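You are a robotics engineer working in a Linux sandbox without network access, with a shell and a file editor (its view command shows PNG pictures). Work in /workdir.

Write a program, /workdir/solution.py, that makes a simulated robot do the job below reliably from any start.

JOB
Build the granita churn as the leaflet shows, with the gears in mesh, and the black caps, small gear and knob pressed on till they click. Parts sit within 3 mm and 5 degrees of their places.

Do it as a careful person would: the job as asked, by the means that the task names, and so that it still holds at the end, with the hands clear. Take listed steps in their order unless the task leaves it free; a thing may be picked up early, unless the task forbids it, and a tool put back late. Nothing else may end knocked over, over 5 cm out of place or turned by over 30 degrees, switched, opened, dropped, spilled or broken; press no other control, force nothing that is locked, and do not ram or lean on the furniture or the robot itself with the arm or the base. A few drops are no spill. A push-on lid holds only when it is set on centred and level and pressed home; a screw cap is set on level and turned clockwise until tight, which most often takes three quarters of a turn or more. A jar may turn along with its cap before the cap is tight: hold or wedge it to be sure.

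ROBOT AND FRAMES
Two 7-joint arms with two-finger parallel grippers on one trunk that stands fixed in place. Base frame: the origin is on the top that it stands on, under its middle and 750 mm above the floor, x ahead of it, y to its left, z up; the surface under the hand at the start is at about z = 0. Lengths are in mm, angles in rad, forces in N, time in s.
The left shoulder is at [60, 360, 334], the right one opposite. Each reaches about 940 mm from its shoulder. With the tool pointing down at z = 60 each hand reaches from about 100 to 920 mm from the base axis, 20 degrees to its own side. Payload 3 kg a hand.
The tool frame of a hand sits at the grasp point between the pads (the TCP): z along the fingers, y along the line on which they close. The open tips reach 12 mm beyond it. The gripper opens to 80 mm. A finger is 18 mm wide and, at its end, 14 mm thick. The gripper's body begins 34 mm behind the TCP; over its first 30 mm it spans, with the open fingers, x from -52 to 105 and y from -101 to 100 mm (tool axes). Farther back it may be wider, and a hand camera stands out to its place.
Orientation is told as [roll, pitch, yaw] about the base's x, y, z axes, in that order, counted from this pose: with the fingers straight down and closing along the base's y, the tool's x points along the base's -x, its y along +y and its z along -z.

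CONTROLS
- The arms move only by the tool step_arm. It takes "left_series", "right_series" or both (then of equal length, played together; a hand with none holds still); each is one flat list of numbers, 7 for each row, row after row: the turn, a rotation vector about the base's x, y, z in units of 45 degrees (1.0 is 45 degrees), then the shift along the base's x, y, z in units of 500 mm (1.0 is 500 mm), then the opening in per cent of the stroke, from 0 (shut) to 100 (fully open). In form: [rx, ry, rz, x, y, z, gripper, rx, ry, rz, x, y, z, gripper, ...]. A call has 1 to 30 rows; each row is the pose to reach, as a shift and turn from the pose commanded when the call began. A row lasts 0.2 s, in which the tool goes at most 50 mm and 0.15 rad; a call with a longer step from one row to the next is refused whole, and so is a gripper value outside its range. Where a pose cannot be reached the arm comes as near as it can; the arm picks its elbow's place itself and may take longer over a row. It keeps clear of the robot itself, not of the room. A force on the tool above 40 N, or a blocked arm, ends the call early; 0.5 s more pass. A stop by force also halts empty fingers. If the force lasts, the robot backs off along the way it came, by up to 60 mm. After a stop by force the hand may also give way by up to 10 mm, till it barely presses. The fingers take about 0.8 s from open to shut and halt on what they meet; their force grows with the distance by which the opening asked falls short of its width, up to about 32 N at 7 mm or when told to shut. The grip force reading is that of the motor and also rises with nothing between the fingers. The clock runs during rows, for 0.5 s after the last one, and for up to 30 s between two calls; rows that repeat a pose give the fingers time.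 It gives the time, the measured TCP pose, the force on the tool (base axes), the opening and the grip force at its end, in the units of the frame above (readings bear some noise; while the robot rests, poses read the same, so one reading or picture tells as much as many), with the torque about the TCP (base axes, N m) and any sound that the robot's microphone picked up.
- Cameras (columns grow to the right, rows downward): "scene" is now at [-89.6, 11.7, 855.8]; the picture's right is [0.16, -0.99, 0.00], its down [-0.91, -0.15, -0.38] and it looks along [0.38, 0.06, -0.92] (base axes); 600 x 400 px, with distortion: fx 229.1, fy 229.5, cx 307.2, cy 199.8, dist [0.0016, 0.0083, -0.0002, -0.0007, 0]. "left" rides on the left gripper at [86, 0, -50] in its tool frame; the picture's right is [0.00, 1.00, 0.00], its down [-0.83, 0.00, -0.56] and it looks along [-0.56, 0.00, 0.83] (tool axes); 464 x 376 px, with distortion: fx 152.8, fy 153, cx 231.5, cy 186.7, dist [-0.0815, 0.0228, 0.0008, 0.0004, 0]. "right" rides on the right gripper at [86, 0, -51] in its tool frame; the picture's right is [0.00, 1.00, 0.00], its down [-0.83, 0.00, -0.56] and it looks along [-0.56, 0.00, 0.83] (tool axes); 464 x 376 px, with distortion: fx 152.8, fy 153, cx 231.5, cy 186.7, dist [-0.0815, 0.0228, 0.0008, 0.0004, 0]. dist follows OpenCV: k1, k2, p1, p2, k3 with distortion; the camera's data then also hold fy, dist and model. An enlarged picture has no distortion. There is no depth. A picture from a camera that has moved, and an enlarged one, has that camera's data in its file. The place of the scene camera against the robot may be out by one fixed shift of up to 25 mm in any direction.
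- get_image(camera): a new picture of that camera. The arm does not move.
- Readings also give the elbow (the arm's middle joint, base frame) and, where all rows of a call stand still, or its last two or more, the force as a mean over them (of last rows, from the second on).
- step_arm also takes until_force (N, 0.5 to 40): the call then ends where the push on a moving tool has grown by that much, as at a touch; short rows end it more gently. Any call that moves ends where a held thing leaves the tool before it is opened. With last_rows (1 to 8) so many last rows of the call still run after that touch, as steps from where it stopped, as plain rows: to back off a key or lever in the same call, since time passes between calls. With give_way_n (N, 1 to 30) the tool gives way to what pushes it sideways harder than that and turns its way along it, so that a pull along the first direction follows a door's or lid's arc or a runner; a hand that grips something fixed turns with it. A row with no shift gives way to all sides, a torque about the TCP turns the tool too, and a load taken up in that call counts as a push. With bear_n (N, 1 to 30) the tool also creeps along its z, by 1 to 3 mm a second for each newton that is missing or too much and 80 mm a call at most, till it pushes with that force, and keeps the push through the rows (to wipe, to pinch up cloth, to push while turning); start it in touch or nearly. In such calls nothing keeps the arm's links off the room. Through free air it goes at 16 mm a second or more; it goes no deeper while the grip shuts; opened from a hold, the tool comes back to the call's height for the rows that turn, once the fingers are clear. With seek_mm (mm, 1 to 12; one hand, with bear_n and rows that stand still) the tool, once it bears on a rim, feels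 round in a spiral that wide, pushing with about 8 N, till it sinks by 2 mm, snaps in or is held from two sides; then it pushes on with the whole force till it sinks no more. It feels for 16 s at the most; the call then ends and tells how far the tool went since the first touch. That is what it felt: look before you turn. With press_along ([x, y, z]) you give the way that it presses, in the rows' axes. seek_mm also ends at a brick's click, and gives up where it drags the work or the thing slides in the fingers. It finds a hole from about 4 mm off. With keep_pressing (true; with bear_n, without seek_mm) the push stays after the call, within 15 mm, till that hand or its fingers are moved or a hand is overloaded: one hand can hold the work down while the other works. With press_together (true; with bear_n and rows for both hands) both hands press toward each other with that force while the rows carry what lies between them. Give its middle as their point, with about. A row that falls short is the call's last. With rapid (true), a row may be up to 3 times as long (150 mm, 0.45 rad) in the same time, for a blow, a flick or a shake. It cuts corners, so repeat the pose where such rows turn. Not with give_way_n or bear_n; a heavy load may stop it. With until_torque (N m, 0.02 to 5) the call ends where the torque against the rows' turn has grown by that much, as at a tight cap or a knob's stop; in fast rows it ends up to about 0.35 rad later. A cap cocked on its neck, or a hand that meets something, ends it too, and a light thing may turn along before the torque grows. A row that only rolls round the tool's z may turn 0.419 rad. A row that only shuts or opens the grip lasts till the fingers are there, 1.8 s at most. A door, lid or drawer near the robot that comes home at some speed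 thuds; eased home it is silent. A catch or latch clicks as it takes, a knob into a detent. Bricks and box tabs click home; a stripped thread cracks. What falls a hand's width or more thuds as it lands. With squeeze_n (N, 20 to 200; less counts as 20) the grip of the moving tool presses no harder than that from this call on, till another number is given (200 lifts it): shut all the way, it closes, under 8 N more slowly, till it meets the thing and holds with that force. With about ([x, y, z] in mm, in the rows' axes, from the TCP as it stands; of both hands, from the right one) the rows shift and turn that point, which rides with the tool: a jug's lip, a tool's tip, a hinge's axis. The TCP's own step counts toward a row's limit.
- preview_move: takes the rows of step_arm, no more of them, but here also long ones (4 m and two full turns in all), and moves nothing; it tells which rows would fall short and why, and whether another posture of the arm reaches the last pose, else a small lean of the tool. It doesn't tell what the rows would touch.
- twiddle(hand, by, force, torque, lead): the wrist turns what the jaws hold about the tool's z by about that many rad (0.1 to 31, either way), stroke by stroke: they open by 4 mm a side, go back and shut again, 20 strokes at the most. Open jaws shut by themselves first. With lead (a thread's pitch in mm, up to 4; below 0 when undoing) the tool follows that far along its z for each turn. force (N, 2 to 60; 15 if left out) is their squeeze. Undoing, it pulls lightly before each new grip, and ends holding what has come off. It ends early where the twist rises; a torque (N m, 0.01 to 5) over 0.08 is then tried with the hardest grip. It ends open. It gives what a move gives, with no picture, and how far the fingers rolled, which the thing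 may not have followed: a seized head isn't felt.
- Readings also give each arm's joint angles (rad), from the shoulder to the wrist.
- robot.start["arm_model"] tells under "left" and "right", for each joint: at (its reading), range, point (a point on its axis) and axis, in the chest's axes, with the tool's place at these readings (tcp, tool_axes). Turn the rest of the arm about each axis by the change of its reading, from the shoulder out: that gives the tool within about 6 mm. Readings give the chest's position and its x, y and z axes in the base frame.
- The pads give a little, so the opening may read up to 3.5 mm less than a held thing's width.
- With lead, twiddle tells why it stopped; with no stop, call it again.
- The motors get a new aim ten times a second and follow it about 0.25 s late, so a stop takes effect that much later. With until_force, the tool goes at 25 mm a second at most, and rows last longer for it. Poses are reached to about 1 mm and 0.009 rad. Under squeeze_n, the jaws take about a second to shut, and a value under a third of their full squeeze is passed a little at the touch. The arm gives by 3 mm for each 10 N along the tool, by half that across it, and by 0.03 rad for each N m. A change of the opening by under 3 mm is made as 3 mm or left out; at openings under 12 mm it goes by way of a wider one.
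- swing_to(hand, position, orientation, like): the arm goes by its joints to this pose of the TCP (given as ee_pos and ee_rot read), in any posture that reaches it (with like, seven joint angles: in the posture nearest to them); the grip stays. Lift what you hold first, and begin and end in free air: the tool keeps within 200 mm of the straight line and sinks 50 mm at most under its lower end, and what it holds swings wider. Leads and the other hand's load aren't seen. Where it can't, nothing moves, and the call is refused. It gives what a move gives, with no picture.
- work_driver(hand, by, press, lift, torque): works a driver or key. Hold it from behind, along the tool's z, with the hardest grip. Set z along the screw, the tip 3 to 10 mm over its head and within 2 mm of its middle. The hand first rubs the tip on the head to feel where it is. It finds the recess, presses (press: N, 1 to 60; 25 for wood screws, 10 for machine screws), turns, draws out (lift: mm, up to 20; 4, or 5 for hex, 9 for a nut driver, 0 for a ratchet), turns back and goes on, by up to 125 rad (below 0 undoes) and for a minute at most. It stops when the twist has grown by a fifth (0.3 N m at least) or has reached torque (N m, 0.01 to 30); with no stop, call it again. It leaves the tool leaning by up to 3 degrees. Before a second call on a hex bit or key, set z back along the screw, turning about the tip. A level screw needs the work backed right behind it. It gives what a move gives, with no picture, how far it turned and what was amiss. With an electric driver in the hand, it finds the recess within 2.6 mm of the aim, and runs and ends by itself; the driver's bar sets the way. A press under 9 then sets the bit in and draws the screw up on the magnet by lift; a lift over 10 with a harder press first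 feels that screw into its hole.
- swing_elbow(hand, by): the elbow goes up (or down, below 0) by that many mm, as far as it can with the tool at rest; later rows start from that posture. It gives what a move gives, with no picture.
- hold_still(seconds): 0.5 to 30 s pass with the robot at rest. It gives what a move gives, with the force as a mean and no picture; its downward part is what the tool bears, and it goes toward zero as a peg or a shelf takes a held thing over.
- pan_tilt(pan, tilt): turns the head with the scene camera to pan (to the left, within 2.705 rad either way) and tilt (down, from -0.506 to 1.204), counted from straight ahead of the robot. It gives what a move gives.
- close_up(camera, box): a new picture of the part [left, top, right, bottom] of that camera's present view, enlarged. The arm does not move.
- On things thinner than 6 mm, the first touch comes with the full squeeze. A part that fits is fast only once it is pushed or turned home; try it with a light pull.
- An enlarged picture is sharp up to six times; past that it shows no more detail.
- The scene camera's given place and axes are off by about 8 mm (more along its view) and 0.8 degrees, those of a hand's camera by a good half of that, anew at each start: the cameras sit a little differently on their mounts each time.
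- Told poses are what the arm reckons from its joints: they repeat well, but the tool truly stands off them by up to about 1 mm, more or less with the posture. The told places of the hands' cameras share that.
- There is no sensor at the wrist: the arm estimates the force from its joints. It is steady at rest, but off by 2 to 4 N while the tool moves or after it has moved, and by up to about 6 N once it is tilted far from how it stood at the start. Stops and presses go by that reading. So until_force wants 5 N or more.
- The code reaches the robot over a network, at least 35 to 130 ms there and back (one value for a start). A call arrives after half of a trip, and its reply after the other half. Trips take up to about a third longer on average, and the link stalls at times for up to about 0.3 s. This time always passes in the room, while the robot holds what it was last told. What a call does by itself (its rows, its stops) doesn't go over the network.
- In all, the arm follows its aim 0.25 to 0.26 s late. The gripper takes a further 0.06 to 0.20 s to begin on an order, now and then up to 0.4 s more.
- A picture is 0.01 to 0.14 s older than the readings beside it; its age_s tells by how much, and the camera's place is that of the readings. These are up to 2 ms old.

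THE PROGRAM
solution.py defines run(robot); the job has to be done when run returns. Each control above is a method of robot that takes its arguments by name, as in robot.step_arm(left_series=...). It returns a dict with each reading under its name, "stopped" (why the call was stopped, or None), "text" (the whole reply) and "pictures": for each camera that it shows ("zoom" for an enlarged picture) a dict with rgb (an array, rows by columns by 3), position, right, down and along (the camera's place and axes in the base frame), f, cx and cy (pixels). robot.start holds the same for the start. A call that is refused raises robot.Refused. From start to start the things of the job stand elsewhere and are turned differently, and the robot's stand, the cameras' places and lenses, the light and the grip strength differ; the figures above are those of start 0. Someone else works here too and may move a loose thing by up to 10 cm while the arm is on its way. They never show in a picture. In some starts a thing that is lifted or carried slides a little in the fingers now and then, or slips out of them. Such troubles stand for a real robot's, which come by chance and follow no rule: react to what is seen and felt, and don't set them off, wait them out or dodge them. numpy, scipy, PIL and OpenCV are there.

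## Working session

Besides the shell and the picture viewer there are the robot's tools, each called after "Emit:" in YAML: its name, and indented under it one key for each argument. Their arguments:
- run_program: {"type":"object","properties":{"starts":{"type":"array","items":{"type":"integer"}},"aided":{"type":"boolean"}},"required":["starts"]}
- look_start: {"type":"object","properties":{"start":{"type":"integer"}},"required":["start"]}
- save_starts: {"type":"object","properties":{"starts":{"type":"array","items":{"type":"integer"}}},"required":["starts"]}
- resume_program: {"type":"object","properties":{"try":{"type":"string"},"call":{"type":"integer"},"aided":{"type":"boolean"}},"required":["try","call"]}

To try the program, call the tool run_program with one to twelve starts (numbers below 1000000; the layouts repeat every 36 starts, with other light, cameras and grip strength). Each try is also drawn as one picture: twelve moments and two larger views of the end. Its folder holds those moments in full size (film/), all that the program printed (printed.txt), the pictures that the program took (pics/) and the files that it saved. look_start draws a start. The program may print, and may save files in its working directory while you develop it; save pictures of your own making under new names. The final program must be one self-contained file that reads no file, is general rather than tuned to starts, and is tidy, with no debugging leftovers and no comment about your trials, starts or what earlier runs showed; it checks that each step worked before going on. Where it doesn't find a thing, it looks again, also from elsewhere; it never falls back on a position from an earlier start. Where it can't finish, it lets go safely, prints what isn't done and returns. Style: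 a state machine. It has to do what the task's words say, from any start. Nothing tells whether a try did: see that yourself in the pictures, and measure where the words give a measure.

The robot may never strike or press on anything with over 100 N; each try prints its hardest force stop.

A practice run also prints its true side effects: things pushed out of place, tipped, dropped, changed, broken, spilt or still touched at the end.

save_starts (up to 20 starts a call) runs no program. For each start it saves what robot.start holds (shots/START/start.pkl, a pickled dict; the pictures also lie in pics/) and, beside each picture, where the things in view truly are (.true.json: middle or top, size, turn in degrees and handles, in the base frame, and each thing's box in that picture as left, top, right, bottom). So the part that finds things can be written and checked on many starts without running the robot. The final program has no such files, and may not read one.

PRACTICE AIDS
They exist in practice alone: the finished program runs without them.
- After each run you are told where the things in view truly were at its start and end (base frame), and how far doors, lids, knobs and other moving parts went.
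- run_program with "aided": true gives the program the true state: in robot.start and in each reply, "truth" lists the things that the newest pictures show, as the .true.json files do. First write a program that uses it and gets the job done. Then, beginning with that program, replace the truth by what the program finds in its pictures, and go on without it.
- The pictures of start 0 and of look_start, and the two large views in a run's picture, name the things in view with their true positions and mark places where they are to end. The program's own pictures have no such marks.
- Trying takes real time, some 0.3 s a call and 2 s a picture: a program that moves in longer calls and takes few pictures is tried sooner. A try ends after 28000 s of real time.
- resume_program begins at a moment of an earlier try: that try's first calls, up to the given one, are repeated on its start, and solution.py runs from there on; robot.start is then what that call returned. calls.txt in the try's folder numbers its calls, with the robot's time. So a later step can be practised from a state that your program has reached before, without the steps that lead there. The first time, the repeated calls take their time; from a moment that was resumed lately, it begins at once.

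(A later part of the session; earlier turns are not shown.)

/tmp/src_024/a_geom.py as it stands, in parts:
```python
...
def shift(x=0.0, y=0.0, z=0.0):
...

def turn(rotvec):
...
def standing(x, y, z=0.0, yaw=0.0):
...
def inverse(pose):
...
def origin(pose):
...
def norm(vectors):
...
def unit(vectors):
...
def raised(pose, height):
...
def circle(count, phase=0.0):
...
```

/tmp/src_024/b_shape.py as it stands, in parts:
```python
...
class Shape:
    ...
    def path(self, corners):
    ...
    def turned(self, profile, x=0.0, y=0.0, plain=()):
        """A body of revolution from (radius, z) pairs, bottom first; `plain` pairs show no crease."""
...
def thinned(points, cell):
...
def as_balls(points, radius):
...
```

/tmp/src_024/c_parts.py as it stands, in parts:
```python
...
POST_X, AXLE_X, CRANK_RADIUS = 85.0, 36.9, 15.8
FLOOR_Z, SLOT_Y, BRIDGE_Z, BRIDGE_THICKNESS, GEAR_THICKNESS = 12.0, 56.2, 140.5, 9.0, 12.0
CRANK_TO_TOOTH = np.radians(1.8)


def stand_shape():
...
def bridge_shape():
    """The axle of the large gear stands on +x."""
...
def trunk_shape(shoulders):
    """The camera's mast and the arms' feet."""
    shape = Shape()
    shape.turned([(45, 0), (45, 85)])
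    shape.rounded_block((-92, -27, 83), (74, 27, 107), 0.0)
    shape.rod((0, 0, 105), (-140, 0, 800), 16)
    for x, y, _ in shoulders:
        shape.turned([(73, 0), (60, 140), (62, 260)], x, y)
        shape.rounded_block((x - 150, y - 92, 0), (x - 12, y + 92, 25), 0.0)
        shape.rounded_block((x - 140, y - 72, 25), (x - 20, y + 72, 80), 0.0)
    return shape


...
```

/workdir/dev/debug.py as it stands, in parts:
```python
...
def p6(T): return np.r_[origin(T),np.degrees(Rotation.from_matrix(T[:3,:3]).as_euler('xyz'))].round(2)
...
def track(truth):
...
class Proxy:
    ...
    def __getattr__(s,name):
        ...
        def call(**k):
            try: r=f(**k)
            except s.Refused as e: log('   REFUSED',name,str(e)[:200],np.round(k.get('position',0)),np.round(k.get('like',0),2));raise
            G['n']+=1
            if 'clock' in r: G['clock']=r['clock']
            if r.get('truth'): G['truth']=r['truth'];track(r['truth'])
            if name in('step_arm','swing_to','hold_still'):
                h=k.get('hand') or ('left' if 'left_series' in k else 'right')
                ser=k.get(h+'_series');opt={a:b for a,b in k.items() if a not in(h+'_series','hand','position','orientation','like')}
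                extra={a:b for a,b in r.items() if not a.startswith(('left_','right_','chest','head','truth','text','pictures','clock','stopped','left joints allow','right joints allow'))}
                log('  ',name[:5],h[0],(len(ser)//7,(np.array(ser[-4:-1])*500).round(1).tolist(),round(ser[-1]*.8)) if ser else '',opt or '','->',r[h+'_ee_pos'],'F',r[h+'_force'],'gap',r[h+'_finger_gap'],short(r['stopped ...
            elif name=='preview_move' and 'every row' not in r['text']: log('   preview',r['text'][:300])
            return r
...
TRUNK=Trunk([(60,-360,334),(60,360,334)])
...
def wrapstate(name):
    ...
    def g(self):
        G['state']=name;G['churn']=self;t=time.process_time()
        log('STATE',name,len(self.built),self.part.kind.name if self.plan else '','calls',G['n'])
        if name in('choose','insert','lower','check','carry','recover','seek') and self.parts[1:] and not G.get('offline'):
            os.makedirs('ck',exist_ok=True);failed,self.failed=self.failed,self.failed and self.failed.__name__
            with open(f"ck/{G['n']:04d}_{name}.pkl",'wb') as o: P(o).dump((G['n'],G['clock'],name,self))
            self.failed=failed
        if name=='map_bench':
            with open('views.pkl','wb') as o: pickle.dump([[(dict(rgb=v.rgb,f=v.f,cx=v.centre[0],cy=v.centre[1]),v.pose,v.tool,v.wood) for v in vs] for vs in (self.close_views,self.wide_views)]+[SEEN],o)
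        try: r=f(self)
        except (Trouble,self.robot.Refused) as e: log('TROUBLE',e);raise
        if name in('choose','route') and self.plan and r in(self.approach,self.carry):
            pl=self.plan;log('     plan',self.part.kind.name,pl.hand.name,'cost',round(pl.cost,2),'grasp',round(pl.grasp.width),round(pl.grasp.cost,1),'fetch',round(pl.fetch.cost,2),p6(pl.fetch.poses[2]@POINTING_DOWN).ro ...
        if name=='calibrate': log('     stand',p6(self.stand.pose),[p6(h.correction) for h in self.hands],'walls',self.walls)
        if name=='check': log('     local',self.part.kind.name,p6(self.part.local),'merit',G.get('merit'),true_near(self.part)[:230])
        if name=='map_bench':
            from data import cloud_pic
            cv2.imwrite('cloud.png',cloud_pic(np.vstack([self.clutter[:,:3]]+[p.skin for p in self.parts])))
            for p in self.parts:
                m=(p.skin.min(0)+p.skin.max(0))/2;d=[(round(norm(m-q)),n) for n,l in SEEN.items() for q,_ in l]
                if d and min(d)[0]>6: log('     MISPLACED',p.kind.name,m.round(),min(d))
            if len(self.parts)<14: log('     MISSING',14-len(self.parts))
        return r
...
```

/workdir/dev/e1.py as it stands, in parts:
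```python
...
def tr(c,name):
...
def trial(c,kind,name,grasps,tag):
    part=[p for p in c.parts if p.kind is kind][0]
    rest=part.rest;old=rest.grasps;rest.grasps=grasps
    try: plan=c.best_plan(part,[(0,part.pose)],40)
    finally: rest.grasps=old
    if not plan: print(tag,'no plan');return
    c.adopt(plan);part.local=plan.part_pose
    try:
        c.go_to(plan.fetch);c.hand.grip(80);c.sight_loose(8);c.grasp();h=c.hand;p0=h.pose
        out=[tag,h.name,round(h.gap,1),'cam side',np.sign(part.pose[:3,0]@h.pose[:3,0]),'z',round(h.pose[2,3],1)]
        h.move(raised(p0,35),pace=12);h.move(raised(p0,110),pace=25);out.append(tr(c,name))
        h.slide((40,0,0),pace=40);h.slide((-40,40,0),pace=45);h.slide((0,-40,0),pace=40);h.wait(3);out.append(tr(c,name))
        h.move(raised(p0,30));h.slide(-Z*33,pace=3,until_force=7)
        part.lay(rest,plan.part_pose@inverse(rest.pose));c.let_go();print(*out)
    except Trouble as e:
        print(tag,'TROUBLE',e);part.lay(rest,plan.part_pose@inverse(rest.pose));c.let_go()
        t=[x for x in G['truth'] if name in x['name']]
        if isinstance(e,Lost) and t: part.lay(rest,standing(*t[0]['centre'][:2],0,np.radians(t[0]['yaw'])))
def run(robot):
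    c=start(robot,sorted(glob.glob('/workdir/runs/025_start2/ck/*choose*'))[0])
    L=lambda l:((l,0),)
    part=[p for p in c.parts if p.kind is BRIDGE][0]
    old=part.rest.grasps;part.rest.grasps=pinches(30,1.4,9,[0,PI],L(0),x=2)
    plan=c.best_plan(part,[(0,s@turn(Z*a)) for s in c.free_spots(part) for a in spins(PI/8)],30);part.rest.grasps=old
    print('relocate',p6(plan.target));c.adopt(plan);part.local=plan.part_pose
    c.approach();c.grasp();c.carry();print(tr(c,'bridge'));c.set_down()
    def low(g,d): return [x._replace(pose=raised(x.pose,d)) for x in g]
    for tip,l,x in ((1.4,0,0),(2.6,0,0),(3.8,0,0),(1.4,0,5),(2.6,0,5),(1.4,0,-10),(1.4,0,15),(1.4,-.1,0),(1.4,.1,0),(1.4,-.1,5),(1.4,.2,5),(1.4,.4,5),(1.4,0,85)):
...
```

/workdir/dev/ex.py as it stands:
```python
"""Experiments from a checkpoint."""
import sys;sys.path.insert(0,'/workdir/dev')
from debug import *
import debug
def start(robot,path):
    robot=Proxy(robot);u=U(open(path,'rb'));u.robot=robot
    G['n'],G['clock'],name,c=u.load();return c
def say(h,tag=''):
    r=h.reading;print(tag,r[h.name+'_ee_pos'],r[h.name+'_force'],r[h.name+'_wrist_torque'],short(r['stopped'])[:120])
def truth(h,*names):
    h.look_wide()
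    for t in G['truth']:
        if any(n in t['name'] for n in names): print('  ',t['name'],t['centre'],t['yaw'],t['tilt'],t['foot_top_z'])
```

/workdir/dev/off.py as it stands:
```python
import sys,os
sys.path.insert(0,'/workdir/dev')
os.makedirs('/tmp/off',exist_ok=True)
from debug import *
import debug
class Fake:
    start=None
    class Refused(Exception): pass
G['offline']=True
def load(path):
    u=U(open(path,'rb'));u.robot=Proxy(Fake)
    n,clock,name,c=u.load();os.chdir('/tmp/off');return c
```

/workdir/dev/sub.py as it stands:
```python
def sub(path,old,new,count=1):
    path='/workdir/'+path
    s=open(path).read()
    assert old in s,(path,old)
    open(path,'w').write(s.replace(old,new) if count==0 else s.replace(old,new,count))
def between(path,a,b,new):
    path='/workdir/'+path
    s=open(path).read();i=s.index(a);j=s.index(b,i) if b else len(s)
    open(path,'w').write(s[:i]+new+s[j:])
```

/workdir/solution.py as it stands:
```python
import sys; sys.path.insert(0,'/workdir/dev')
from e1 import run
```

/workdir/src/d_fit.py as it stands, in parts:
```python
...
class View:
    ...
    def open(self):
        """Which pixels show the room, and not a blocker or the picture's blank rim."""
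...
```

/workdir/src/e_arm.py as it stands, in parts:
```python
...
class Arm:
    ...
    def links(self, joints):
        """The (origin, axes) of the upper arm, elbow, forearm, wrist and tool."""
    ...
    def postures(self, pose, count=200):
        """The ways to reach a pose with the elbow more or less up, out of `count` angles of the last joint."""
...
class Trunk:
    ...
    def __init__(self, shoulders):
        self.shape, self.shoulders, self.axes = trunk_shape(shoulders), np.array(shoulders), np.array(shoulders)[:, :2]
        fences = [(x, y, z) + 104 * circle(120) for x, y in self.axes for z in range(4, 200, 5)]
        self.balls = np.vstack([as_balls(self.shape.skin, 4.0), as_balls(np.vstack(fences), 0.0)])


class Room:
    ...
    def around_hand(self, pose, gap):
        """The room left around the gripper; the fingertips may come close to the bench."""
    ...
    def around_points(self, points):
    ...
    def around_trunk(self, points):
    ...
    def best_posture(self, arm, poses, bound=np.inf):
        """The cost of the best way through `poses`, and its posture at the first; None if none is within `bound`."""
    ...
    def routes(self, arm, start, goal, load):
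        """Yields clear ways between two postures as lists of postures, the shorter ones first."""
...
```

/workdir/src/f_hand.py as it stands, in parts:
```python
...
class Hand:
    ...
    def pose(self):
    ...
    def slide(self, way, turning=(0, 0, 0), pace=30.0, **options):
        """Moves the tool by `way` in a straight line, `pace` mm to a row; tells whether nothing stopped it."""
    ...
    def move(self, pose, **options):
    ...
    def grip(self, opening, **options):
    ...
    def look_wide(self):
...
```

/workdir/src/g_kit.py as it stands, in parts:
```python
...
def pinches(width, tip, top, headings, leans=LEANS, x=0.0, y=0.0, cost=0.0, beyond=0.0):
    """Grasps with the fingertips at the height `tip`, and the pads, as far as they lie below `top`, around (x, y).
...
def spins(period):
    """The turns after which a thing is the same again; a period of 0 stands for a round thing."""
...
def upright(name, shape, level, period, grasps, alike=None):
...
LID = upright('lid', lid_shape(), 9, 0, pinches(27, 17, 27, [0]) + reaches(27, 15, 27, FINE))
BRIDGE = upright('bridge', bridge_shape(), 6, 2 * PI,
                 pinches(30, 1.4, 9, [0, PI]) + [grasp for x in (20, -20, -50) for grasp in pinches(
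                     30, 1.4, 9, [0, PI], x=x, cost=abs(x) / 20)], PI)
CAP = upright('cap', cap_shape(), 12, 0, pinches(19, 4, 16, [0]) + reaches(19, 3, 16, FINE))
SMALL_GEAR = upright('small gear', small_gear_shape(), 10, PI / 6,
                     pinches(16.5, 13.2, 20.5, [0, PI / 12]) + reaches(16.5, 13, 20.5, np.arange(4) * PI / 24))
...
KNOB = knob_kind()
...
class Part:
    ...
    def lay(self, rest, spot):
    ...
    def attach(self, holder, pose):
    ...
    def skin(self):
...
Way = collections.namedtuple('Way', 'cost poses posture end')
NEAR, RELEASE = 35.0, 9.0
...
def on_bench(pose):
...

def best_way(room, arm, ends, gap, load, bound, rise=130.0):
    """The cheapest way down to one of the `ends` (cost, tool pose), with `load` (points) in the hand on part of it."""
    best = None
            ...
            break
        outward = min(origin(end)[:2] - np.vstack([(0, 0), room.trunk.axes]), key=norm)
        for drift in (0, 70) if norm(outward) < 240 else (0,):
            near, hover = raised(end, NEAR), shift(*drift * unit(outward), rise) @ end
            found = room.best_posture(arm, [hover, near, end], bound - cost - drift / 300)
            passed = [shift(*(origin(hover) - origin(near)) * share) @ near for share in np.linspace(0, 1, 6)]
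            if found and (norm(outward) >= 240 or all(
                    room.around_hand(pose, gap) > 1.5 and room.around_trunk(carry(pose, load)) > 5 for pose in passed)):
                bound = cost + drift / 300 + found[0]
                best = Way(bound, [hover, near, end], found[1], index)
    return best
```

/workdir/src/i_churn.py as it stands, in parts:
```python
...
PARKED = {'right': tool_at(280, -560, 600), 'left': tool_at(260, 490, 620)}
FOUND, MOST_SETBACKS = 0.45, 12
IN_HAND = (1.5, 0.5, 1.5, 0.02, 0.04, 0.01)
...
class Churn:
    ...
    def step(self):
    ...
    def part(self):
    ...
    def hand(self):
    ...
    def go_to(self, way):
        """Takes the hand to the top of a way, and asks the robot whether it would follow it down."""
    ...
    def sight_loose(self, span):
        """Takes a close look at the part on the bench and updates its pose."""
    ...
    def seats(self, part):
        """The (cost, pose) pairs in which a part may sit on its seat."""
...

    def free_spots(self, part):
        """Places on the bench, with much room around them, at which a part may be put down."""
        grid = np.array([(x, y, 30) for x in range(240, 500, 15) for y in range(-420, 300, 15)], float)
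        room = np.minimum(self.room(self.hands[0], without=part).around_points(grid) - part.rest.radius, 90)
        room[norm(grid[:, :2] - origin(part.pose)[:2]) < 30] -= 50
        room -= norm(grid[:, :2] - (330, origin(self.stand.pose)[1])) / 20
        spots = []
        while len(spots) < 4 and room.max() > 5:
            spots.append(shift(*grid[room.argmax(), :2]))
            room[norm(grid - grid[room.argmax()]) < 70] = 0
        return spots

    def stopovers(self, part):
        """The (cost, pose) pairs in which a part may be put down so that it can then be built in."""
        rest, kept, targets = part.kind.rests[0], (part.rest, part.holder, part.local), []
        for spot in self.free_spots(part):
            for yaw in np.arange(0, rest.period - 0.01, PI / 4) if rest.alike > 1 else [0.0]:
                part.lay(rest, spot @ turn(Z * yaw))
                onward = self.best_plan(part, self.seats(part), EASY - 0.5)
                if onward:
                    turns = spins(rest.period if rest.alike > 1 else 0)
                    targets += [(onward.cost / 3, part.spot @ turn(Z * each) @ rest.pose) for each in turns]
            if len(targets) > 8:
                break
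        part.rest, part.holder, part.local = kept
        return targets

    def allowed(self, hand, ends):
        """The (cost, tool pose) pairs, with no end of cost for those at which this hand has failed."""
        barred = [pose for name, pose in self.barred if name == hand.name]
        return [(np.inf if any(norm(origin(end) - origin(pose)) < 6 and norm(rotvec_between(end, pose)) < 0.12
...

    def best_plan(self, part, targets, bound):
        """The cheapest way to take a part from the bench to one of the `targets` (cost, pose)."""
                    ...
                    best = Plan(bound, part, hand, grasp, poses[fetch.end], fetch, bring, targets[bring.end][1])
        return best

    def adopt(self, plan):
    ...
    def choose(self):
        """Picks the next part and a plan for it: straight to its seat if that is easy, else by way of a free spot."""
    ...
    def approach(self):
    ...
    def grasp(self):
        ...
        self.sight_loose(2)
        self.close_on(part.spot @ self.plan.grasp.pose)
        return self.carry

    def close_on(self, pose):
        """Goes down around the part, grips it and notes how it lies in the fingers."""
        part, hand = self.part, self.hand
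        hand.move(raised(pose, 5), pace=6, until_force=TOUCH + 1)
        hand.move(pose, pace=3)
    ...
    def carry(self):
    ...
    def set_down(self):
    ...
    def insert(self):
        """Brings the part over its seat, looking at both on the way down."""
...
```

```bash
cd /workdir && python3 - <<'EOF'
import sys;sys.path.insert(0,'dev')
from sub import *
between('src/i_churn.py','    def free_spots(self, part):','    def allowed(self','''    def free_spots(self, part):
        """Yields poses on the bench, with much room around them, in which a part may be put down."""
        rest, room = part.kind.rests[0], self.room(self.hands[0], without=part)
        grid = np.array([(x, y, 20) for x in range(240, 520, 20) for y in range(-440, 320, 20)], float)
        yaws = np.arange(0, rest.period - 0.01, PI / 6) if rest.alike > 1 else [0.0]
        footprint = thinned(rest.shape.skin * (1, 1, 0), 25)
        space = np.array([room.around_points(grid[:, None] + carry(turn(Z * yaw), footprint)).min(1) for yaw in yaws])
        worth = np.minimum(space, 90) - norm(grid[:, :2] - (330, origin(self.stand.pose)[1])) / 15
        worth[:, norm(grid[:, :2] - origin(part.pose)[:2]) < 30] -= 50
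        worth[space < 20] = -np.inf
        while np.isfinite(worth.max()):
            row, cell = np.unravel_index(worth.argmax(), worth.shape)
            yield standing(*grid[cell, :2], 0, yaws[row])
            worth[row, norm(grid - grid[cell]) < 70] = -np.inf

    def stopovers(self, part):
        """The (cost, pose) pairs in which a part may be put down so that it can then be built in."""
        rest, kept, targets = part.kind.rests[0], (part.rest, part.holder, part.local), []
        turns = spins(rest.period if rest.alike > 1 else 0)
        for spot in list(itertools.islice(self.free_spots(part), 40 if rest.alike > 1 else 4)):
            part.lay(rest, spot)
            onward = self.best_plan(part, self.seats(part), EASY - 0.5)
            if onward:
                targets += [(onward.cost / 3, spot @ turn(Z * each) @ rest.pose) for each in turns]
            if len(targets) > max(5, len(turns)):
                break
        part.rest, part.holder, part.local = kept
        return targets

''')
sub('dev/e1.py','[(0,s@turn(Z*a)) for s in c.free_spots(part) for a in spins(PI/8)]','[(0,s) for s in itertools.islice(c.free_spots(part),6)]')
EOF
```

```text
(no output)
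```

Emit:
resume_program:
  try: "runs/025_start2"
  call: 76
  aided: true

```text
start 2: the program crashed; ended at 92 s after 4 calls; force stops 0; side effects: none; picture: runs/030_start2/film.png
truly, at the start (base frame, mm): churn stand middle [355.0, -149.0, 82.0], turned -89.0 degrees; chiller pack middle [583.0, 131.0, 47.0], turned -162.0 degrees; chiller pack middle [252.0, 112.0, 47.0], turned -174.0 degrees; chiller pack middle [503.0, -194.0, 47.0], turned -83.0 degrees; chiller pack middle [491.0, -90.0, 47.0], turned -114.0 degrees; freezing can middle [366.0, 80.0, 53.0], turned 109.0 degrees; churn paddle middle [362.0, -325.0, 75.0], turned -174.0 degrees; can lid middle [151.0, 10.0, 14.0], turned 65.0 degrees; gear bridge middle [140.0, -188.0, 13.0], turned -116.0 degrees; large gear middle [380.0, -441.0, 13.0], turned -98.0 degrees; locking cap middle [244.0, -215.0, 9.0], turned 105.0 degrees; locking cap middle [288.0, -333.0, 9.0], turned -85.0 degrees; small gear middle [260.0, -534.0, 11.0], turned -143.0 degrees; crank knob middle [271.0, -458.0, 9.0], turned -35.0 degrees; leaflet middle [632.0, -129.0, 133.0], turned -90.0 degrees; granita pot middle [280.0, -715.0, 28.0], turned -90.0 degrees
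truly, at the end (base frame, mm): churn stand middle [355.0, -149.0, 82.0], turned -89.0 degrees; chiller pack middle [583.0, 131.0, 47.0], turned -162.0 degrees; chiller pack middle [252.0, 112.0, 47.0], turned -174.0 degrees; chiller pack middle [503.0, -194.0, 47.0], turned -83.0 degrees; chiller pack middle [491.0, -90.0, 47.0], turned -114.0 degrees; freezing can middle [366.0, 80.0, 53.0], turned 109.0 degrees; churn paddle middle [362.0, -325.0, 75.0], turned -174.0 degrees; can lid middle [151.0, 10.0, 14.0], turned 65.0 degrees; gear bridge middle [140.0, -188.0, 13.0], turned -116.0 degrees; large gear middle [380.0, -441.0, 13.0], turned -98.0 degrees; locking cap middle [244.0, -215.0, 9.0], turned 105.0 degrees; locking cap middle [288.0, -333.0, 9.0], turned -85.0 degrees; small gear middle [260.0, -534.0, 11.0], turned -143.0 degrees; crank knob middle [271.0, -458.0, 9.0], turned -35.0 degrees
relocate [ 500. -440.    0.    0.    0.  -60.]
Traceback (most recent call last):
  File "/workdir/dev/e1.py", line 33, in run
    c.approach();c.grasp();c.carry();print(tr(c,'bridge'));c.set_down()
    ~~~~~~~~~~^^
  File "/workdir/dev/debug.py", line 104, in g
    try: r=f(self)
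           ~^^^^^^
  File "/workdir/src/i_churn.py", line 404, in approach
    self.go_to(self.plan.fetch)
    ~~~~~~~~~~^^^^^^^^^^^^^^^^^
  File "/workdir/src/i_churn.py", line 90, in go_to
    raise NoWay(f'the {self.hand.name} arm cannot reach down as planned')
lib.NoWay: the right arm cannot reach down as planned
```

```bash
cd /workdir && tail -6 runs/030_start2/log.txt | cut -c1-500; grep preview runs/028_start2/log.txt | cut -c1-400;  cat > /tmp/t.py <<'EOF'
import sys;sys.path.insert(0,'/workdir/dev')
from off import *
c=load('/workdir/runs/025_start2/ck/0076_choose.pkl')
part=[p for p in c.parts if p.kind is BRIDGE][0]
part.rest.grasps=pinches(30,1.4,9,[0,PI],((0,0),),x=2)
plan=c.best_plan(part,[(0,s) for s in itertools.islice(c.free_spots(part),6)],30)
print(plan.hand.name,plan.cost,[p6(p@POINTING_DOWN) for p in plan.fetch.poses],plan.fetch.posture)
h=plan.hand
for p in plan.fetch.poses:
    o=h.arm.postures(p);q=o[norm(o-plan.fetch.posture).argmin()]
    lk=h.arm.links(q);ax=h.arm.shoulder;fl=carry(p,-Z*207)
    col=np.linspace(ax*(1,1,0),ax,40)
    print(q.round(2),[norm(np.linspace(a,b,20)[:,None]-col).min().round() for a,b in ((lk[1][0],lk[2][0]),(lk[2][0],fl),(fl,carry(p,-Z*100)))])
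EOF
python3 /tmp/t.py
```

```text
  87.7    swing r   -> [327.5, 16.6, 378.8] F [-1.7, -1.3, 2.4] gap 80.1  
  89.9      NEW oak stave [300.0, 314.0, 47.0] -90.0 0 was [[340, 314, 47]]
  89.9    swing r   -> [305.2, -11.8, 246.1] F [1.3, 0.5, 0.6] gap 80.1  
  91.9    swing r   -> [138.8, -190.6, 142.2] F [1.4, 0.6, 0.9] gap 80.1  
  91.9    preview right hand would fall short: row 1, 2 (row 1: the arm would meet the robot's body; short by 63.0 mm and 0.0 rad; another posture of the arm reaches the last pose)
  91.9 TROUBLE the right arm cannot reach down as planned
 551.6    preview right hand would fall short: row 1, 2 (row 1: the arm would meet the robot's body; short by 59.0 mm and 0.0 rad; another posture of the arm reaches the last pose)
right 5.910084378298701 [array([ 139.3 , -190.52,  143.1 ,    0.  ,    0.  , -115.95]), array([ 139.3 , -190.52,   48.1 ,    0.  ,    0.  , -115.95]), array([ 139.3 , -190.52,   13.1 ,    0.  ,    0.  , -115.95])] [ 1.98 -0.22 -0.71  2.86  2.82 -0.47  0.45]
[ 1.98 -0.22 -0.71  2.86  2.82 -0.47  0.45] [np.float64(222.0), np.float64(188.0), np.float64(187.0)]
[ 1.08  0.2   0.18  2.83  2.83 -0.12  0.45] [np.float64(230.0), np.float64(187.0), np.float64(187.0)]
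[ 1.37  0.34 -0.02  2.81  2.67  0.01  0.71] [np.float64(233.0), np.float64(187.0), np.float64(187.0)]
```

```bash
cd /workdir && python3 - <<'EOF'
import sys;sys.path.insert(0,'dev')
from sub import *
sub('dev/e1.py',"    plan=c.best_plan(part,[(0,s) for s in itertools.islice(c.free_spots(part),6)],30);part.rest.grasps=old","    c.hands[0].aimed=False;plan=c.best_plan(part,[(0,s) for s in itertools.islice(c.free_spots(part),30)],30);part.rest.grasps=old;c.hands[0].aimed=True")
EOF
cat > /tmp/t.py <<'EOF'
import sys;sys.path.insert(0,'/workdir/dev')
from off import *
c=load('/workdir/runs/025_start2/ck/0076_choose.pkl')
part=[p for p in c.parts if p.kind is BRIDGE][0]
part.rest.grasps=pinches(30,1.4,9,[0,PI],((0,0),),x=2)
c.hands[0].aimed=False
plan=c.best_plan(part,[(0,s) for s in itertools.islice(c.free_spots(part),30)],30)
print(plan and (plan.hand.name,plan.cost,p6(plan.target)))
part.rest.grasps=pinches(30,1.4,9,[0,PI],((0,0),),x=-30)+pinches(30,1.4,9,[0,PI],((0,0),),x=-50)
for a in (False,True):
  c.hands[0].aimed=a
  plan=c.best_plan(part,[(0,s) for s in itertools.islice(c.free_spots(part),30)],30)
  print(plan and (plan.hand.name,plan.cost,p6(plan.target),p6(plan.grasp.pose)))
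EOF
python3 /tmp/t.py
```

```text
None
('left', np.float64(2.630290022519511), array([240., -80.,   0.,   0.,   0., -90.]), array([-50. ,   0. ,  13.1, 180. ,   0. , 180. ]))
('left', np.float64(2.630290022519511), array([240., -80.,   0.,   0.,   0., -90.]), array([-50. ,   0. ,  13.1, 180. ,   0. , 180. ]))
```

```bash
cd /workdir && python3 - <<'EOF'
import sys;sys.path.insert(0,'dev')
from sub import *
sub('dev/e1.py',"part.rest.grasps=pinches(30,1.4,9,[0,PI],L(0),x=2)","part.rest.grasps=pinches(30,1.4,9,[0,PI],L(0),x=-30)+pinches(30,1.4,9,[0,PI],L(0),x=-50,cost=1)")
sub('dev/e1.py',"[(0,s) for s in itertools.islice(c.free_spots(part),30)]","[(0,s) for s in itertools.islice(c.free_spots(part),60) if s[0,3]>400]")
EOF
sed -i 's/islice(c.free_spots(part),30)\]/islice(c.free_spots(part),60) if s[0,3]>400]/' /tmp/t.py; python3 /tmp/t.py
```

```text
None
None
('right', np.float64(4.9462502604285215), array([ 500., -440.,    0.,    0.,    0.,  120.]), array([-30. ,   0. ,  13.1, 180. ,   0. , 180. ]))
```

Emit:
resume_program:
  try: "runs/025_start2"
  call: 76
  aided: true

```text
start 2: the program crashed; ended at 85 s after 0 calls; force stops 0; side effects: none; picture: runs/031_start2/film.png
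truly, at the start (base frame, mm): churn stand middle [355.0, -149.0, 82.0], turned -89.0 degrees; chiller pack middle [583.0, 131.0, 47.0], turned -162.0 degrees; chiller pack middle [252.0, 112.0, 47.0], turned -174.0 degrees; chiller pack middle [503.0, -194.0, 47.0], turned -83.0 degrees; chiller pack middle [491.0, -90.0, 47.0], turned -114.0 degrees; freezing can middle [366.0, 80.0, 53.0], turned 109.0 degrees; churn paddle middle [362.0, -325.0, 75.0], turned -174.0 degrees; can lid middle [151.0, 10.0, 14.0], turned 65.0 degrees; gear bridge middle [140.0, -188.0, 13.0], turned -116.0 degrees; large gear middle [380.0, -441.0, 13.0], turned -98.0 degrees; locking cap middle [244.0, -215.0, 9.0], turned 105.0 degrees; locking cap middle [288.0, -333.0, 9.0], turned -85.0 degrees; small gear middle [260.0, -534.0, 11.0], turned -143.0 degrees; crank knob middle [271.0, -458.0, 9.0], turned -35.0 degrees; leaflet middle [632.0, -129.0, 133.0], turned -90.0 degrees; granita pot middle [280.0, -715.0, 28.0], turned -90.0 degrees
truly, at the end (base frame, mm): churn stand middle [355.0, -149.0, 82.0], turned -89.0 degrees; chiller pack middle [583.0, 131.0, 47.0], turned -162.0 degrees; chiller pack middle [252.0, 112.0, 47.0], turned -174.0 degrees; chiller pack middle [503.0, -194.0, 47.0], turned -83.0 degrees; chiller pack middle [491.0, -90.0, 47.0], turned -114.0 degrees; freezing can middle [366.0, 80.0, 53.0], turned 109.0 degrees; churn paddle middle [362.0, -325.0, 75.0], turned -174.0 degrees; can lid middle [151.0, 10.0, 14.0], turned 65.0 degrees; gear bridge middle [140.0, -188.0, 13.0], turned -116.0 degrees; large gear middle [380.0, -441.0, 13.0], turned -98.0 degrees; locking cap middle [244.0, -215.0, 9.0], turned 105.0 degrees; locking cap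 middle [288.0, -333.0, 9.0], turned -85.0 degrees; small gear middle [260.0, -534.0, 11.0], turned -143.0 degrees; crank knob middle [271.0, -458.0, 9.0], turned -35.0 degrees; leaflet middle [632.0, -129.0, 133.0], turned -90.0 degrees
Traceback (most recent call last):
  File "/workdir/dev/e1.py", line 32, in run
    print('relocate',p6(plan.target));c.adopt(plan);part.local=plan.part_pose
                        ^^^^^^^^^^^
AttributeError: 'NoneType' object has no attribute 'target'
```

```bash
cd /workdir && python3 - <<'EOF'
s=open('dev/e1.py').read()
i=s.index("    old=part.rest.grasps;part.rest.grasps=pinches(30,1.4,9,[0,PI],L(0),x=-30)");j=s.index("    def low(")
s=s[:i]+'''    old=part.rest.grasps;part.rest.grasps=pinches(30,1.4,9,[0,PI],L(0),x=-30)+pinches(30,1.4,9,[0,PI],L(0),x=-50,cost=1)
    for k in (0,1):
        c.hands[0].aimed=bool(k);plan=c.best_plan(part,[(0,s) for s in itertools.islice(c.free_spots(part),60) if s[0,3]>400*k],30)
        print('relocate',p6(plan.target));c.adopt(plan);part.local=plan.part_pose
        if G.get('offline'): part.lay(part.rest,plan.target);continue
        c.go_to(plan.fetch);c.hand.grip(80);c.sight_loose(25);c.grasp();c.carry();print(tr(c,'bridge'));c.set_down()
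    part.rest.grasps=old
    if G.get('offline'): return
'''+s[j:]
s=s.replace("c.go_to(plan.fetch);c.hand.grip(80);c.sight_loose(8)","c.go_to(plan.fetch);c.hand.grip(80);c.sight_loose(15)")
open('dev/e1.py','w').write(s)
EOF
cd dev && python3 -c "
import off,e1
e1.run(off.Fake)"
```

```text
relocate [240. -80.   0.   0.   0. -90.]
relocate [ 500. -440.    0.    0.    0.  120.]
```

Emit:
resume_program:
  try: "runs/025_start2"
  call: 76
  aided: true

```text
start 2: the program ran to its end; ended at 916 s after 644 calls; force stops 0; side effects: none; picture: runs/032_start2/film.png
truly, at the start (base frame, mm): churn stand middle [355.0, -149.0, 82.0], turned -89.0 degrees; chiller pack middle [583.0, 131.0, 47.0], turned -162.0 degrees; chiller pack middle [252.0, 112.0, 47.0], turned -174.0 degrees; chiller pack middle [503.0, -194.0, 47.0], turned -83.0 degrees; chiller pack middle [491.0, -90.0, 47.0], turned -114.0 degrees; freezing can middle [366.0, 80.0, 53.0], turned 109.0 degrees; churn paddle middle [362.0, -325.0, 75.0], turned -174.0 degrees; can lid middle [151.0, 10.0, 14.0], turned 65.0 degrees; gear bridge middle [140.0, -188.0, 13.0], turned -116.0 degrees; large gear middle [380.0, -441.0, 13.0], turned -98.0 degrees; locking cap middle [244.0, -215.0, 9.0], turned 105.0 degrees; locking cap middle [288.0, -333.0, 9.0], turned -85.0 degrees; small gear middle [260.0, -534.0, 11.0], turned -143.0 degrees; crank knob middle [271.0, -458.0, 9.0], turned -35.0 degrees; leaflet middle [632.0, -129.0, 133.0], turned -90.0 degrees; granita pot middle [280.0, -715.0, 28.0], turned -90.0 degrees
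truly, at the end (base frame, mm): churn stand middle [355.0, -149.0, 82.0], turned -89.0 degrees; chiller pack middle [583.0, 131.0, 47.0], turned -162.0 degrees; chiller pack middle [252.0, 112.0, 47.0], turned -174.0 degrees; chiller pack middle [503.0, -194.0, 47.0], turned -83.0 degrees; chiller pack middle [491.0, -90.0, 47.0], turned -114.0 degrees; freezing can middle [366.0, 80.0, 53.0], turned 109.0 degrees; churn paddle middle [362.0, -325.0, 75.0], turned -174.0 degrees; can lid middle [151.0, 9.0, 14.0], turned 64.0 degrees; gear bridge middle [499.0, -541.0, 13.0], turned 121.0 degrees; large gear middle [380.0, -441.0, 13.0], turned -98.0 degrees; locking cap middle [244.0, -217.0, 9.0], turned 106.0 degrees; locking cap middle [288.0, -333.0, 9.0], turned -85.0 degrees; small gear middle [262.0, -537.0, 11.0], turned -143.0 degrees; crank knob middle [271.0, -458.0, 9.0], turned -35.0 degrees; granita pot middle [280.0, -715.0, 28.0], turned -90.0 degrees; granita pot middle [195.0, -715.0, 28.0], turned -90.0 degrees
locate [ 500. -440.    0.    0.    0.  120.]
[-1.1 -0.1 -0.2] t0
bridge tip 1.4 lean 0 x 0 right 29.9 cam side -1.0 z 13.6 [-1.4  0.4 -0.2] t0 [-0.5 -0.   0.5] t0
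bridge tip 2.6 lean 0 x 0 right 29.9 cam side -1.0 z 14.3 [-0.2 -0.  -0.1] t0 [-0.9 -0.3  0.5] t0
bridge tip 3.8 lean 0 x 0 right 29.9 cam side -1.0 z 15.3 [-0.4  0.  -0.2] t0 [-0.4  0.6  0.4] t0
bridge tip 1.4 lean 0 x 5 right 29.6 cam side 1.0 z 13.2 [-0.3 -0.1  0.3] t0 [-0.6 -0.2  0.3] t1
bridge tip 2.6 lean 0 x 5 right 29.6 cam side -1.0 z 14.1 [-0.9  0.1  0.6] t0 [-0.5  0.7  0.8] t0
bridge tip 1.4 lean 0 x -10 right 29.6 cam side 1.0 z 13.4 [-0.7  0.2  0.6] t0 [-0.4  0.1  1.1] t0
bridge tip 1.4 lean 0 x 15 no plan
bridge tip 1.4 lean -0.1 x 0 right 29.9 cam side -1.0 z 14.6 [-1.2  0.5  0.4] t0 [-1.   0.3  0.8] t0
bridge tip 1.4 lean 0.1 x 0 right 29.9 cam side 1.0 z 13.5 [-0.1 -0.3  0.2] t0 [ 0.1 -0.7  0.5] t0
bridge tip 1.4 lean -0.1 x 5 right 29.6 cam side -1.0 z 14.4 [-0.3  0.5 -0.1] t0 [-0.5  0.4 -0.1] t0
bridge tip 1.4 lean 0.2 x 5 right 29.6 cam side 1.0 z 14.8 [-0.5 -0.3  0. ] t0 [-0.1 -0.4  0.3] t0
bridge tip 1.4 lean 0.4 x 5 right 29.6 cam side 1.0 z 16.2 [-0.7  0.6  1. ] t0 [-1.4  1.   0.6] t0
bridge tip 1.4 lean 0 x 85 no plan
axle lean 0 right 7.3 cam side -1.0 z 23.5 [-0.6 -0.2  0.1] t0 [-0.7 -0.2 -0.1] t0
axle lean 0.2 TROUBLE the bridge is not where it was
axle lean -0.2 right 7.3 cam side -1.0 z 24.8 [-0.8 -0.4  0. ] t0 [-1.1 -0.3  0.3] t0
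can lid lean 0.2 left 26.3 cam side -1.0 z 30.2 [ 0.3 -0.3  0. ] t0 [-0.1 -0.4  0.2] t0
can lid lean -0.4 left 26.3 cam side 1.0 z 31.2 [-0.9  0.1  0. ] t0 [-0.2 -0.3  0.6] t0
can lid lean 0.6 left 27.3 cam side -1.0 z 31.2 [-0.3 -0.2 -0.3] t0 [-0.4 -0.5 -0.4] t0
locking cap lean 0.2 no plan
locking cap lean -0.2 right 19.0 cam side -1.0 z 16.8 [-0.9 -1.9 -0.6] t0 [-1.1 -0.9 -0.4] t0
locking cap lean 0.4 TROUBLE the right arm found no clear way
locking cap lean -0.4 TROUBLE the right arm found no clear way
locking cap lean 0.6 TROUBLE the right arm found no clear way
locking cap lean 0.9 left 19.0 cam side 1.0 z 17.8 [-0.1 -0.2  1. ] t0 [-0.2 -0.4  0.9] t0
small gear lean 0 no plan
small gear lean 0.4 right 15.9 cam side -1.0 z 27.4 [ 0.5  0.4 -0.5] t0 [-0.4 -0.3 -0.1] t0
small gear lean -0.4 right 15.9 cam side 1.0 z 27.2 [-0.1  0.4 -0.1] t0 [-0.5  0.8 -0.6] t0
small gear lean 0.6 right 16.1 cam side -1.0 z 28.6 [0.3 0.9 0.3] t1 [-0.5  1.1 -0.9] t1
small gear lean 0.9 right 15.9 cam side -1.0 z 28.5 [-0.2  0.7  0. ] t0 [-0.9  0.8 -0.7] t0
```

```bash
cd /workdir && head -4 runs/032_start2/printed.txt; grep -E "plan bridge" runs/025_start2/log.txt | cut -c1-150; grep -E "REFUSED|TROUBLE" runs/032_start2/log.txt | cut -c1-200 | uniq -f1 | head; grep -n "STATE" runs/032_start2/log.txt | head -12
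```

```text
relocate [240. -80.   0.   0.   0. -90.]
[ -0.1   1.4 -21. ] t24
relocate [ 500. -440.    0.    0.    0.  120.]
[-1.1 -0.1 -0.2] t0
 460.2      plan bridge left cost 2.01 grasp 30 0.6 fetch 0.85 [ 141. -188.   15.    0.  -11. -116.] bring 1.16 [ 356. -147.  155.    0.  -11.  -88.] 
 480.4      plan bridge left cost 2.01 grasp 30 0.6 fetch 0.85 [ 141. -188.   15.    0.  -11. -116.] bring 1.14 [ 356. -148.  155.    0.  -12.  -88.] 
 536.8      plan bridge left cost 1.68 grasp 30 0.0 fetch 0.4 [ 178. -113.   13.    0.    0. -119.] bring 1.28 [ 370. -148.  153.    0.    0.  -89.] c
 528.2 TROUBLE the bridge is not where it was
 715.6    REFUSED swing_to it found no way there; nothing moved [ 243. -216.  148.] [-0.23 -0.59  0.89  2.97 -2.38 -0.3  -0.06]
 725.1    REFUSED swing_to it found no way there; nothing moved [ 243. -216.  148.] [-0.22 -0.58  0.89  2.97 -2.41 -0.3  -3.16]
 739.2    REFUSED swing_to it found no way there; nothing moved [ 243. -215.  149.] [ 2.8   0.14 -1.23  3.    2.05 -0.51 -3.39]
23:  94.5 STATE grasp 0 bridge calls 83
31: 101.4 STATE carry 0 bridge calls 90
42: 105.9 STATE set_down 0 bridge calls 96
62: 126.0 STATE grasp 0 bridge calls 111
70: 133.4 STATE carry 0 bridge calls 118
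83: 147.1 STATE set_down 0 bridge calls 126
97: 162.6 STATE grasp 0 bridge calls 137
123: 190.1 STATE grasp 0 bridge calls 161
145: 216.5 STATE grasp 0 bridge calls 185
167: 248.2 STATE grasp 0 bridge calls 209
190: 280.5 STATE grasp 0 bridge calls 233
214: 313.0 STATE grasp 0 bridge calls 257
```

```bash
cd /workdir && cat > dev/e2.py <<'EOF'
from ex import *
def run(robot):
    c=start(robot,sorted(glob.glob('/workdir/runs/025_start2/ck/*choose*'))[0])
    part=[p for p in c.parts if p.kind is BRIDGE][0];c.hands[0].aimed=False
    part.rest.grasps=pinches(30,1.4,9,[0,PI],((-.2,0),))
    plan=c.best_plan(part,[(0,part.pose)],30);c.adopt(plan);part.local=plan.part_pose
    c.approach();c.grasp();h=c.hand;p0=h.pose
    def show(tag):
        h.look_wide();t=[x for x in G['truth'] if 'bridge' in x['name']][0]
        print(tag,h.pose[:3,3],h.force,h.reading['left_wrist_torque'],t['centre'],t['yaw'],t['tilt'],t['foot_top_z'])
    out=unit((origin(p0)-(60,-360,0))*(1,1,0));show('start')
    h.move(raised(p0,4));h.move(shift(*30*out)@raised(p0,4),pace=10);show('out');h.move(shift(*30*out)@raised(p0,130));show('up')
    h.move(shift(*30*out)@raised(p0,4));h.move(raised(p0,4),pace=10);show('back')
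    for z in range(10,131,10): h.move(raised(p0,z));show(z)
EOF
sed -i 's/from e1/from e2/' solution.py
```

```text
(no output)
```

Emit:
resume_program:
  try: "runs/025_start2"
  call: 76
  aided: true

```text
start 2: the program ran to its end; ended at 120 s after 48 calls; force stops 0; side effects: gc bridge is still touched; picture: runs/033_start2/film.png
truly, at the start (base frame, mm): churn stand middle [355.0, -149.0, 82.0], turned -89.0 degrees; chiller pack middle [583.0, 131.0, 47.0], turned -162.0 degrees; chiller pack middle [252.0, 112.0, 47.0], turned -174.0 degrees; chiller pack middle [503.0, -194.0, 47.0], turned -83.0 degrees; chiller pack middle [491.0, -90.0, 47.0], turned -114.0 degrees; freezing can middle [366.0, 80.0, 53.0], turned 109.0 degrees; churn paddle middle [362.0, -325.0, 75.0], turned -174.0 degrees; can lid middle [151.0, 10.0, 14.0], turned 65.0 degrees; gear bridge middle [140.0, -188.0, 13.0], turned -116.0 degrees; large gear middle [380.0, -441.0, 13.0], turned -98.0 degrees; locking cap middle [244.0, -215.0, 9.0], turned 105.0 degrees; locking cap middle [288.0, -333.0, 9.0], turned -85.0 degrees; small gear middle [260.0, -534.0, 11.0], turned -143.0 degrees; crank knob middle [271.0, -458.0, 9.0], turned -35.0 degrees; leaflet middle [632.0, -129.0, 133.0], turned -90.0 degrees; granita pot middle [280.0, -715.0, 28.0], turned -90.0 degrees
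truly, at the end (base frame, mm): churn stand middle [355.0, -149.0, 82.0], turned -89.0 degrees; chiller pack middle [583.0, 131.0, 47.0], turned -162.0 degrees; chiller pack middle [252.0, 112.0, 47.0], turned -174.0 degrees; chiller pack middle [503.0, -194.0, 47.0], turned -83.0 degrees; chiller pack middle [491.0, -90.0, 47.0], turned -114.0 degrees; freezing can middle [366.0, 80.0, 53.0], turned 109.0 degrees; churn paddle middle [362.0, -325.0, 75.0], turned -174.0 degrees; can lid middle [151.0, 10.0, 14.0], turned 65.0 degrees; gear bridge middle [140.0, -190.0, 141.0], turned -116.0 degrees; large gear middle [380.0, -441.0, 13.0], turned -98.0 degrees; locking cap middle [244.0, -215.0, 9.0], turned 105.0 degrees; locking cap middle [288.0, -333.0, 9.0], turned -85.0 degrees; small gear middle [260.0, -534.0, 11.0], turned -143.0 degrees; crank knob middle [271.0, -458.0, 9.0], turned -35.0 degrees
start [ 140.3 -188.1   14.8] [-0.2 -0.1  0.3] [-0.15, 0.19, -0.04] [140.0, -188.0, 13.0] -116.0 0 [0.0, 26.0]
out [ 152.9 -160.7   19.1] [-1.1 -3.3 -3.2] [0.33, -0.24, 0.04] [153.0, -160.0, 17.0] -116.0 0 [4.0, 31.0]
up [ 152.7 -160.4  145.2] [ 0.5 -0.7 -1.3] [0.03, -0.05, 0.01] [153.0, -160.0, 143.0] -116.0 0 [130.0, 156.0]
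back [ 140.1 -187.8   18.5] [ 0.6 -0.7 -2.6] [0.05, 0.09, -0.02] [140.0, -187.0, 17.0] -116.0 0 [4.0, 30.0]
10 [ 140.3 -187.7   24.9] [-0.1 -0.4 -4. ] [-0.11, -0.05, 0.01] [140.0, -187.0, 23.0] -116.0 0 [10.0, 36.0]
20 [ 140.6 -188.7   34.2] [ 0.1 -0.9 -2.2] [-0.04, -0.03, 0.08] [141.0, -188.0, 32.0] -116.0 0 [19.0, 45.0]
30 [ 140.  -188.    44.2] [ 0.1 -2.2 -4.9] [0.23, -0.1, 0.15] [140.0, -188.0, 42.0] -116.0 3 [25.0, 60.0]
40 [ 140.9 -187.7   55.4] [ 0.1 -0.1 -4.1] [0.06, -0.02, 0.05] [140.0, -188.0, 53.0] -116.0 10 [24.0, 83.0]
50 [ 140.4 -188.2   64.7] [ 1.5 -0.6 -3.8] [0.17, -0.06, -0.01] [139.0, -189.0, 62.0] -116.0 15 [23.0, 101.0]
60 [ 140.3 -187.7   74. ] [-0.5 -1.2 -5.9] [0.29, -0.22, -0.05] [139.0, -189.0, 71.0] -116.0 21 [24.0, 118.0]
70 [ 139.9 -188.6   85.1] [-0.2 -1.5 -4.8] [0.22, -0.09, 0.13] [139.0, -190.0, 82.0] -116.0 27 [26.0, 138.0]
80 [ 140.6 -188.3   96.3] [ 0.7 -0.8 -2.7] [0.04, 0.06, -0.01] [139.0, -190.0, 93.0] -116.0 28 [35.0, 150.0]
90 [ 140.  -188.4  104.4] [ 0.4 -1.9 -2. ] [0.12, 0.06, -0.02] [139.0, -190.0, 101.0] -116.0 28 [42.0, 159.0]
100 [ 140.1 -187.9  114.7] [-0.2 -0.8 -3.3] [-0.13, -0.02, 0.09] [139.0, -190.0, 111.0] -116.0 28 [53.0, 169.0]
110 [ 140.2 -187.6  124.4] [ 1.4 -3.4 -2.9] [0.25, 0.14, -0.06] [139.0, -190.0, 121.0] -116.0 28 [63.0, 179.0]
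120 [ 140.1 -187.9  135.2] [-0.2 -1.7 -1.2] [0.21, -0.11, -0.07] [139.0, -190.0, 132.0] -116.0 28 [73.0, 190.0]
130 [ 141.1 -188.4  144.7] [ 0.6 -2.6 -1.7] [0.21, 0.05, 0.01] [140.0, -190.0, 141.0] -116.0 28 [83.0, 199.0]
```

```bash
cd /workdir && python3 - <<'EOF'
import sys;sys.path.insert(0,'dev')
from sub import *
sub('src/c_parts.py','''    """The camera's mast and the arms' feet."""''','''    """The camera's mast and the arms' feet, which overhang the bench."""''')
sub('src/c_parts.py','''        shape.turned([(73, 0), (60, 140), (62, 260)], x, y)
''','''        shape.turned([(73, 0), (70, 33), (FOOT_RADIUS, 33), (FOOT_RADIUS, 260)], x, y)
''')
sub('src/c_parts.py','''CRANK_TO_TOOTH = np.radians(1.8)
''','''CRANK_TO_TOOTH = np.radians(1.8)
FOOT_RADIUS = 100.0
''')
sub('src/e_arm.py','''        fences = [(x, y, z) + 104 * circle(120) for x, y in self.axes for z in range(4, 200, 5)]
        self.balls = np.vstack([as_balls(self.shape.skin, 4.0), as_balls(np.vstack(fences), 0.0)])
''','''        fences = [(x, y, z) + (FOOT_RADIUS + 4) * circle(120) for x, y in self.axes for z in range(4, 260, 5)]
        outside = self.shape.skin[norm(self.shape.skin[:, None, :2] - self.axes).min(1) > FOOT_RADIUS + 2]
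        self.balls = np.vstack([as_balls(outside, 4.0), as_balls(np.vstack(fences), 0.0)])

    def way_out(self, points):
        """The shift that takes points on the bench out from under the arms' feet."""
        nearest = min((points[:, None, :2] - self.axes).reshape(-1, 2), key=norm)
        return np.r_[unit(nearest) * max(FOOT_RADIUS + 7 - norm(nearest), 0), 0]
''')
between('src/g_kit.py',"        outward = min(origin(end)","    return best",'''        outward = min(origin(end)[:2] - np.vstack([(0, 0), room.trunk.axes]), key=norm)
        close = norm(outward) < 300
        for drift in (0, 70) if close else (0,):
            near, hover = raised(end, NEAR), shift(*drift * unit(outward), rise) @ end
            found = room.best_posture(arm, [hover, near, end], bound - cost - drift / 300)
            if found and (not close or passable(room, near, hover, gap, load)):
                bound = cost + drift / 300 + found[0]
                best = Way(bound, [hover, near, end], found[1], index)
''')
sub('src/g_kit.py','''def best_way(''','''def passable(room, near, hover, gap, load):
    """Whether the hand and its load have room between two poses close to the robot."""
    poses = [shift(*(origin(hover) - origin(near)) * share) @ near for share in np.linspace(0, 1, 6)]
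    passed = np.vstack([carry(pose, load) for pose in poses[2:]])
    slanting = norm(origin(hover)[:2] - origin(near)[:2]) > 1
    return (room.around_trunk(passed) > 5 and (not slanting or room.around_points(passed).min() > 3)
            and all(room.around_hand(pose, gap) > 1.5 for pose in poses))


def best_way(''')
between('src/g_kit.py',"BRIDGE = upright(","CAP = upright",'''BRIDGE = upright('bridge', bridge_shape(), 6, 2 * PI,
                 [grasp for x in (2, 18, -15, 55, -50, 88, -88) for grasp in pinches(
                     30, 1.6, 9, [0, PI], x=x, cost=abs(x - 2) / 15)]
                 + pinches(7.5, 11.5, 24, np.arange(1, 24) * PI / 12, x=AXLE_X, cost=5.0), PI)
''')
sub('src/i_churn.py','''        self.close_on(part.spot @ self.plan.grasp.pose)
        return self.carry
''','''        self.close_on(part.spot @ self.plan.grasp.pose)
        way_out = self.trunk.way_out(part.skin)
        if way_out.any():
            hand.slide(Z * 5)
            hand.slide(way_out, pace=10)
        return self.carry
''')
sub('src/i_churn.py',"FOUND, MOST_SETBACKS = 0.45, 12","FOUND, MOST_SETBACKS = 0.45, 20")
# debug: only track on picture calls, survey-only mode
sub('dev/debug.py',"if r.get('truth'): G['truth']=r['truth'];track(r['truth'])","if r.get('truth') and name in('get_image','close_up'): G['truth']=r['truth'];track(r['truth'])")
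sub('dev/debug.py',"        if name=='map_bench':\n            with open('views.pkl'","        if name=='choose' and not G.get('offline') and open('/workdir/dev/mode.txt').read().strip()=='survey': return None\n        if name=='map_bench':\n            with open('views.pkl'")
open('dev/mode.txt','w').write('survey')
EOF
cp dev/stub.py solution.py
cat > dev/plan.py <<'EOF'
"""Offline: plan the whole job from a survey checkpoint."""
from off import *
def whole(path,verbose=False):
    c=load(path);c.trunk=TRUNK;out=[];t0=time.process_time();q={h.name:c.parks[h.name] for h in c.hands};n=0
    while len(c.built)<13 and n<24:
        n+=1;t=time.process_time()
        try: r=c.choose()
        except Trouble as e: out.append(f'FAIL {e}');break
        if r!=c.approach: out.append('MISSING '+c.step.kind.name);break
        pl=c.plan;h=pl.hand;part=pl.part;room=c.room(h);flag=''
        if not next(room.routes(h.arm,q[h.name],pl.fetch.posture,np.zeros((0,4))),None): flag+=' NOROUTE1'
        hold=inverse(pl.fetch.poses[2])@part.pose;load_=as_balls(thinned(carry(hold,part.shape.skin),20),12.)
        if not next(c.room(h,without=part).routes(h.arm,pl.fetch.posture,pl.bring.posture,load_),None): flag+=' NOROUTE2'
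        if flag: c.barred.append((h.name,(pl.fetch if '1' in flag else pl.bring).poses[-1]))
        else:
            q={k:c.parks[k] for k in q};q[h.name]=pl.bring.posture
            if on_bench(pl.target): rest=part.kind.rests[0];part.lay(rest,pl.target@inverse(rest.pose))
            else: part.attach(c.stand,pl.target);c.built.append(part);c.barred=[]
        t=time.process_time()-t;lean=np.degrees(np.arccos(-pl.fetch.poses[2][2,2].clip(-1,1)));lean2=np.degrees(np.arccos(-pl.bring.poses[2][2,2].clip(-1,1)))
        if verbose or flag or on_bench(pl.target) or pl.cost>4 or part.kind is KNOB or t>10:
            out.append(f"{part.kind.name[:9]}{'>bench' if on_bench(pl.target) else ''} {h.name[0]} c{pl.cost:.1f} g{pl.grasp.cost:.1f} w{pl.grasp.width:.0f} l{lean:.0f}/{lean2:.0f} {t:.0f}s{flag}")
    return c,out,time.process_time()-t0
if __name__=='__main__':
    for d in sys.argv[1:]:
        f=sorted(glob.glob(f'/workdir/runs/{d}/ck/*choose*'))
        if not f: print(d,'no checkpoint');continue
        c,out,t=whole(f[0]);print(d,f'{t:.0f}s',' | '.join(out),flush=True)
EOF
cd dev && python3 plan.py 025_start1 025_start2
```

```text
025_start1 27s bridge>bench l c8.8 g6.8 w8 l34/34 6s | knob l c3.5 g1.0 w18 l0/88 3s
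025_start2 150s cap l c3.4 g0.0 w19 l0/0 16s | cap>bench l c6.1 g2.2 w19 l46/46 36s | knob>bench r c4.9 g2.0 w18 l23/23 74s | knob l c5.0 g1.5 w18 l11/99 9s
```

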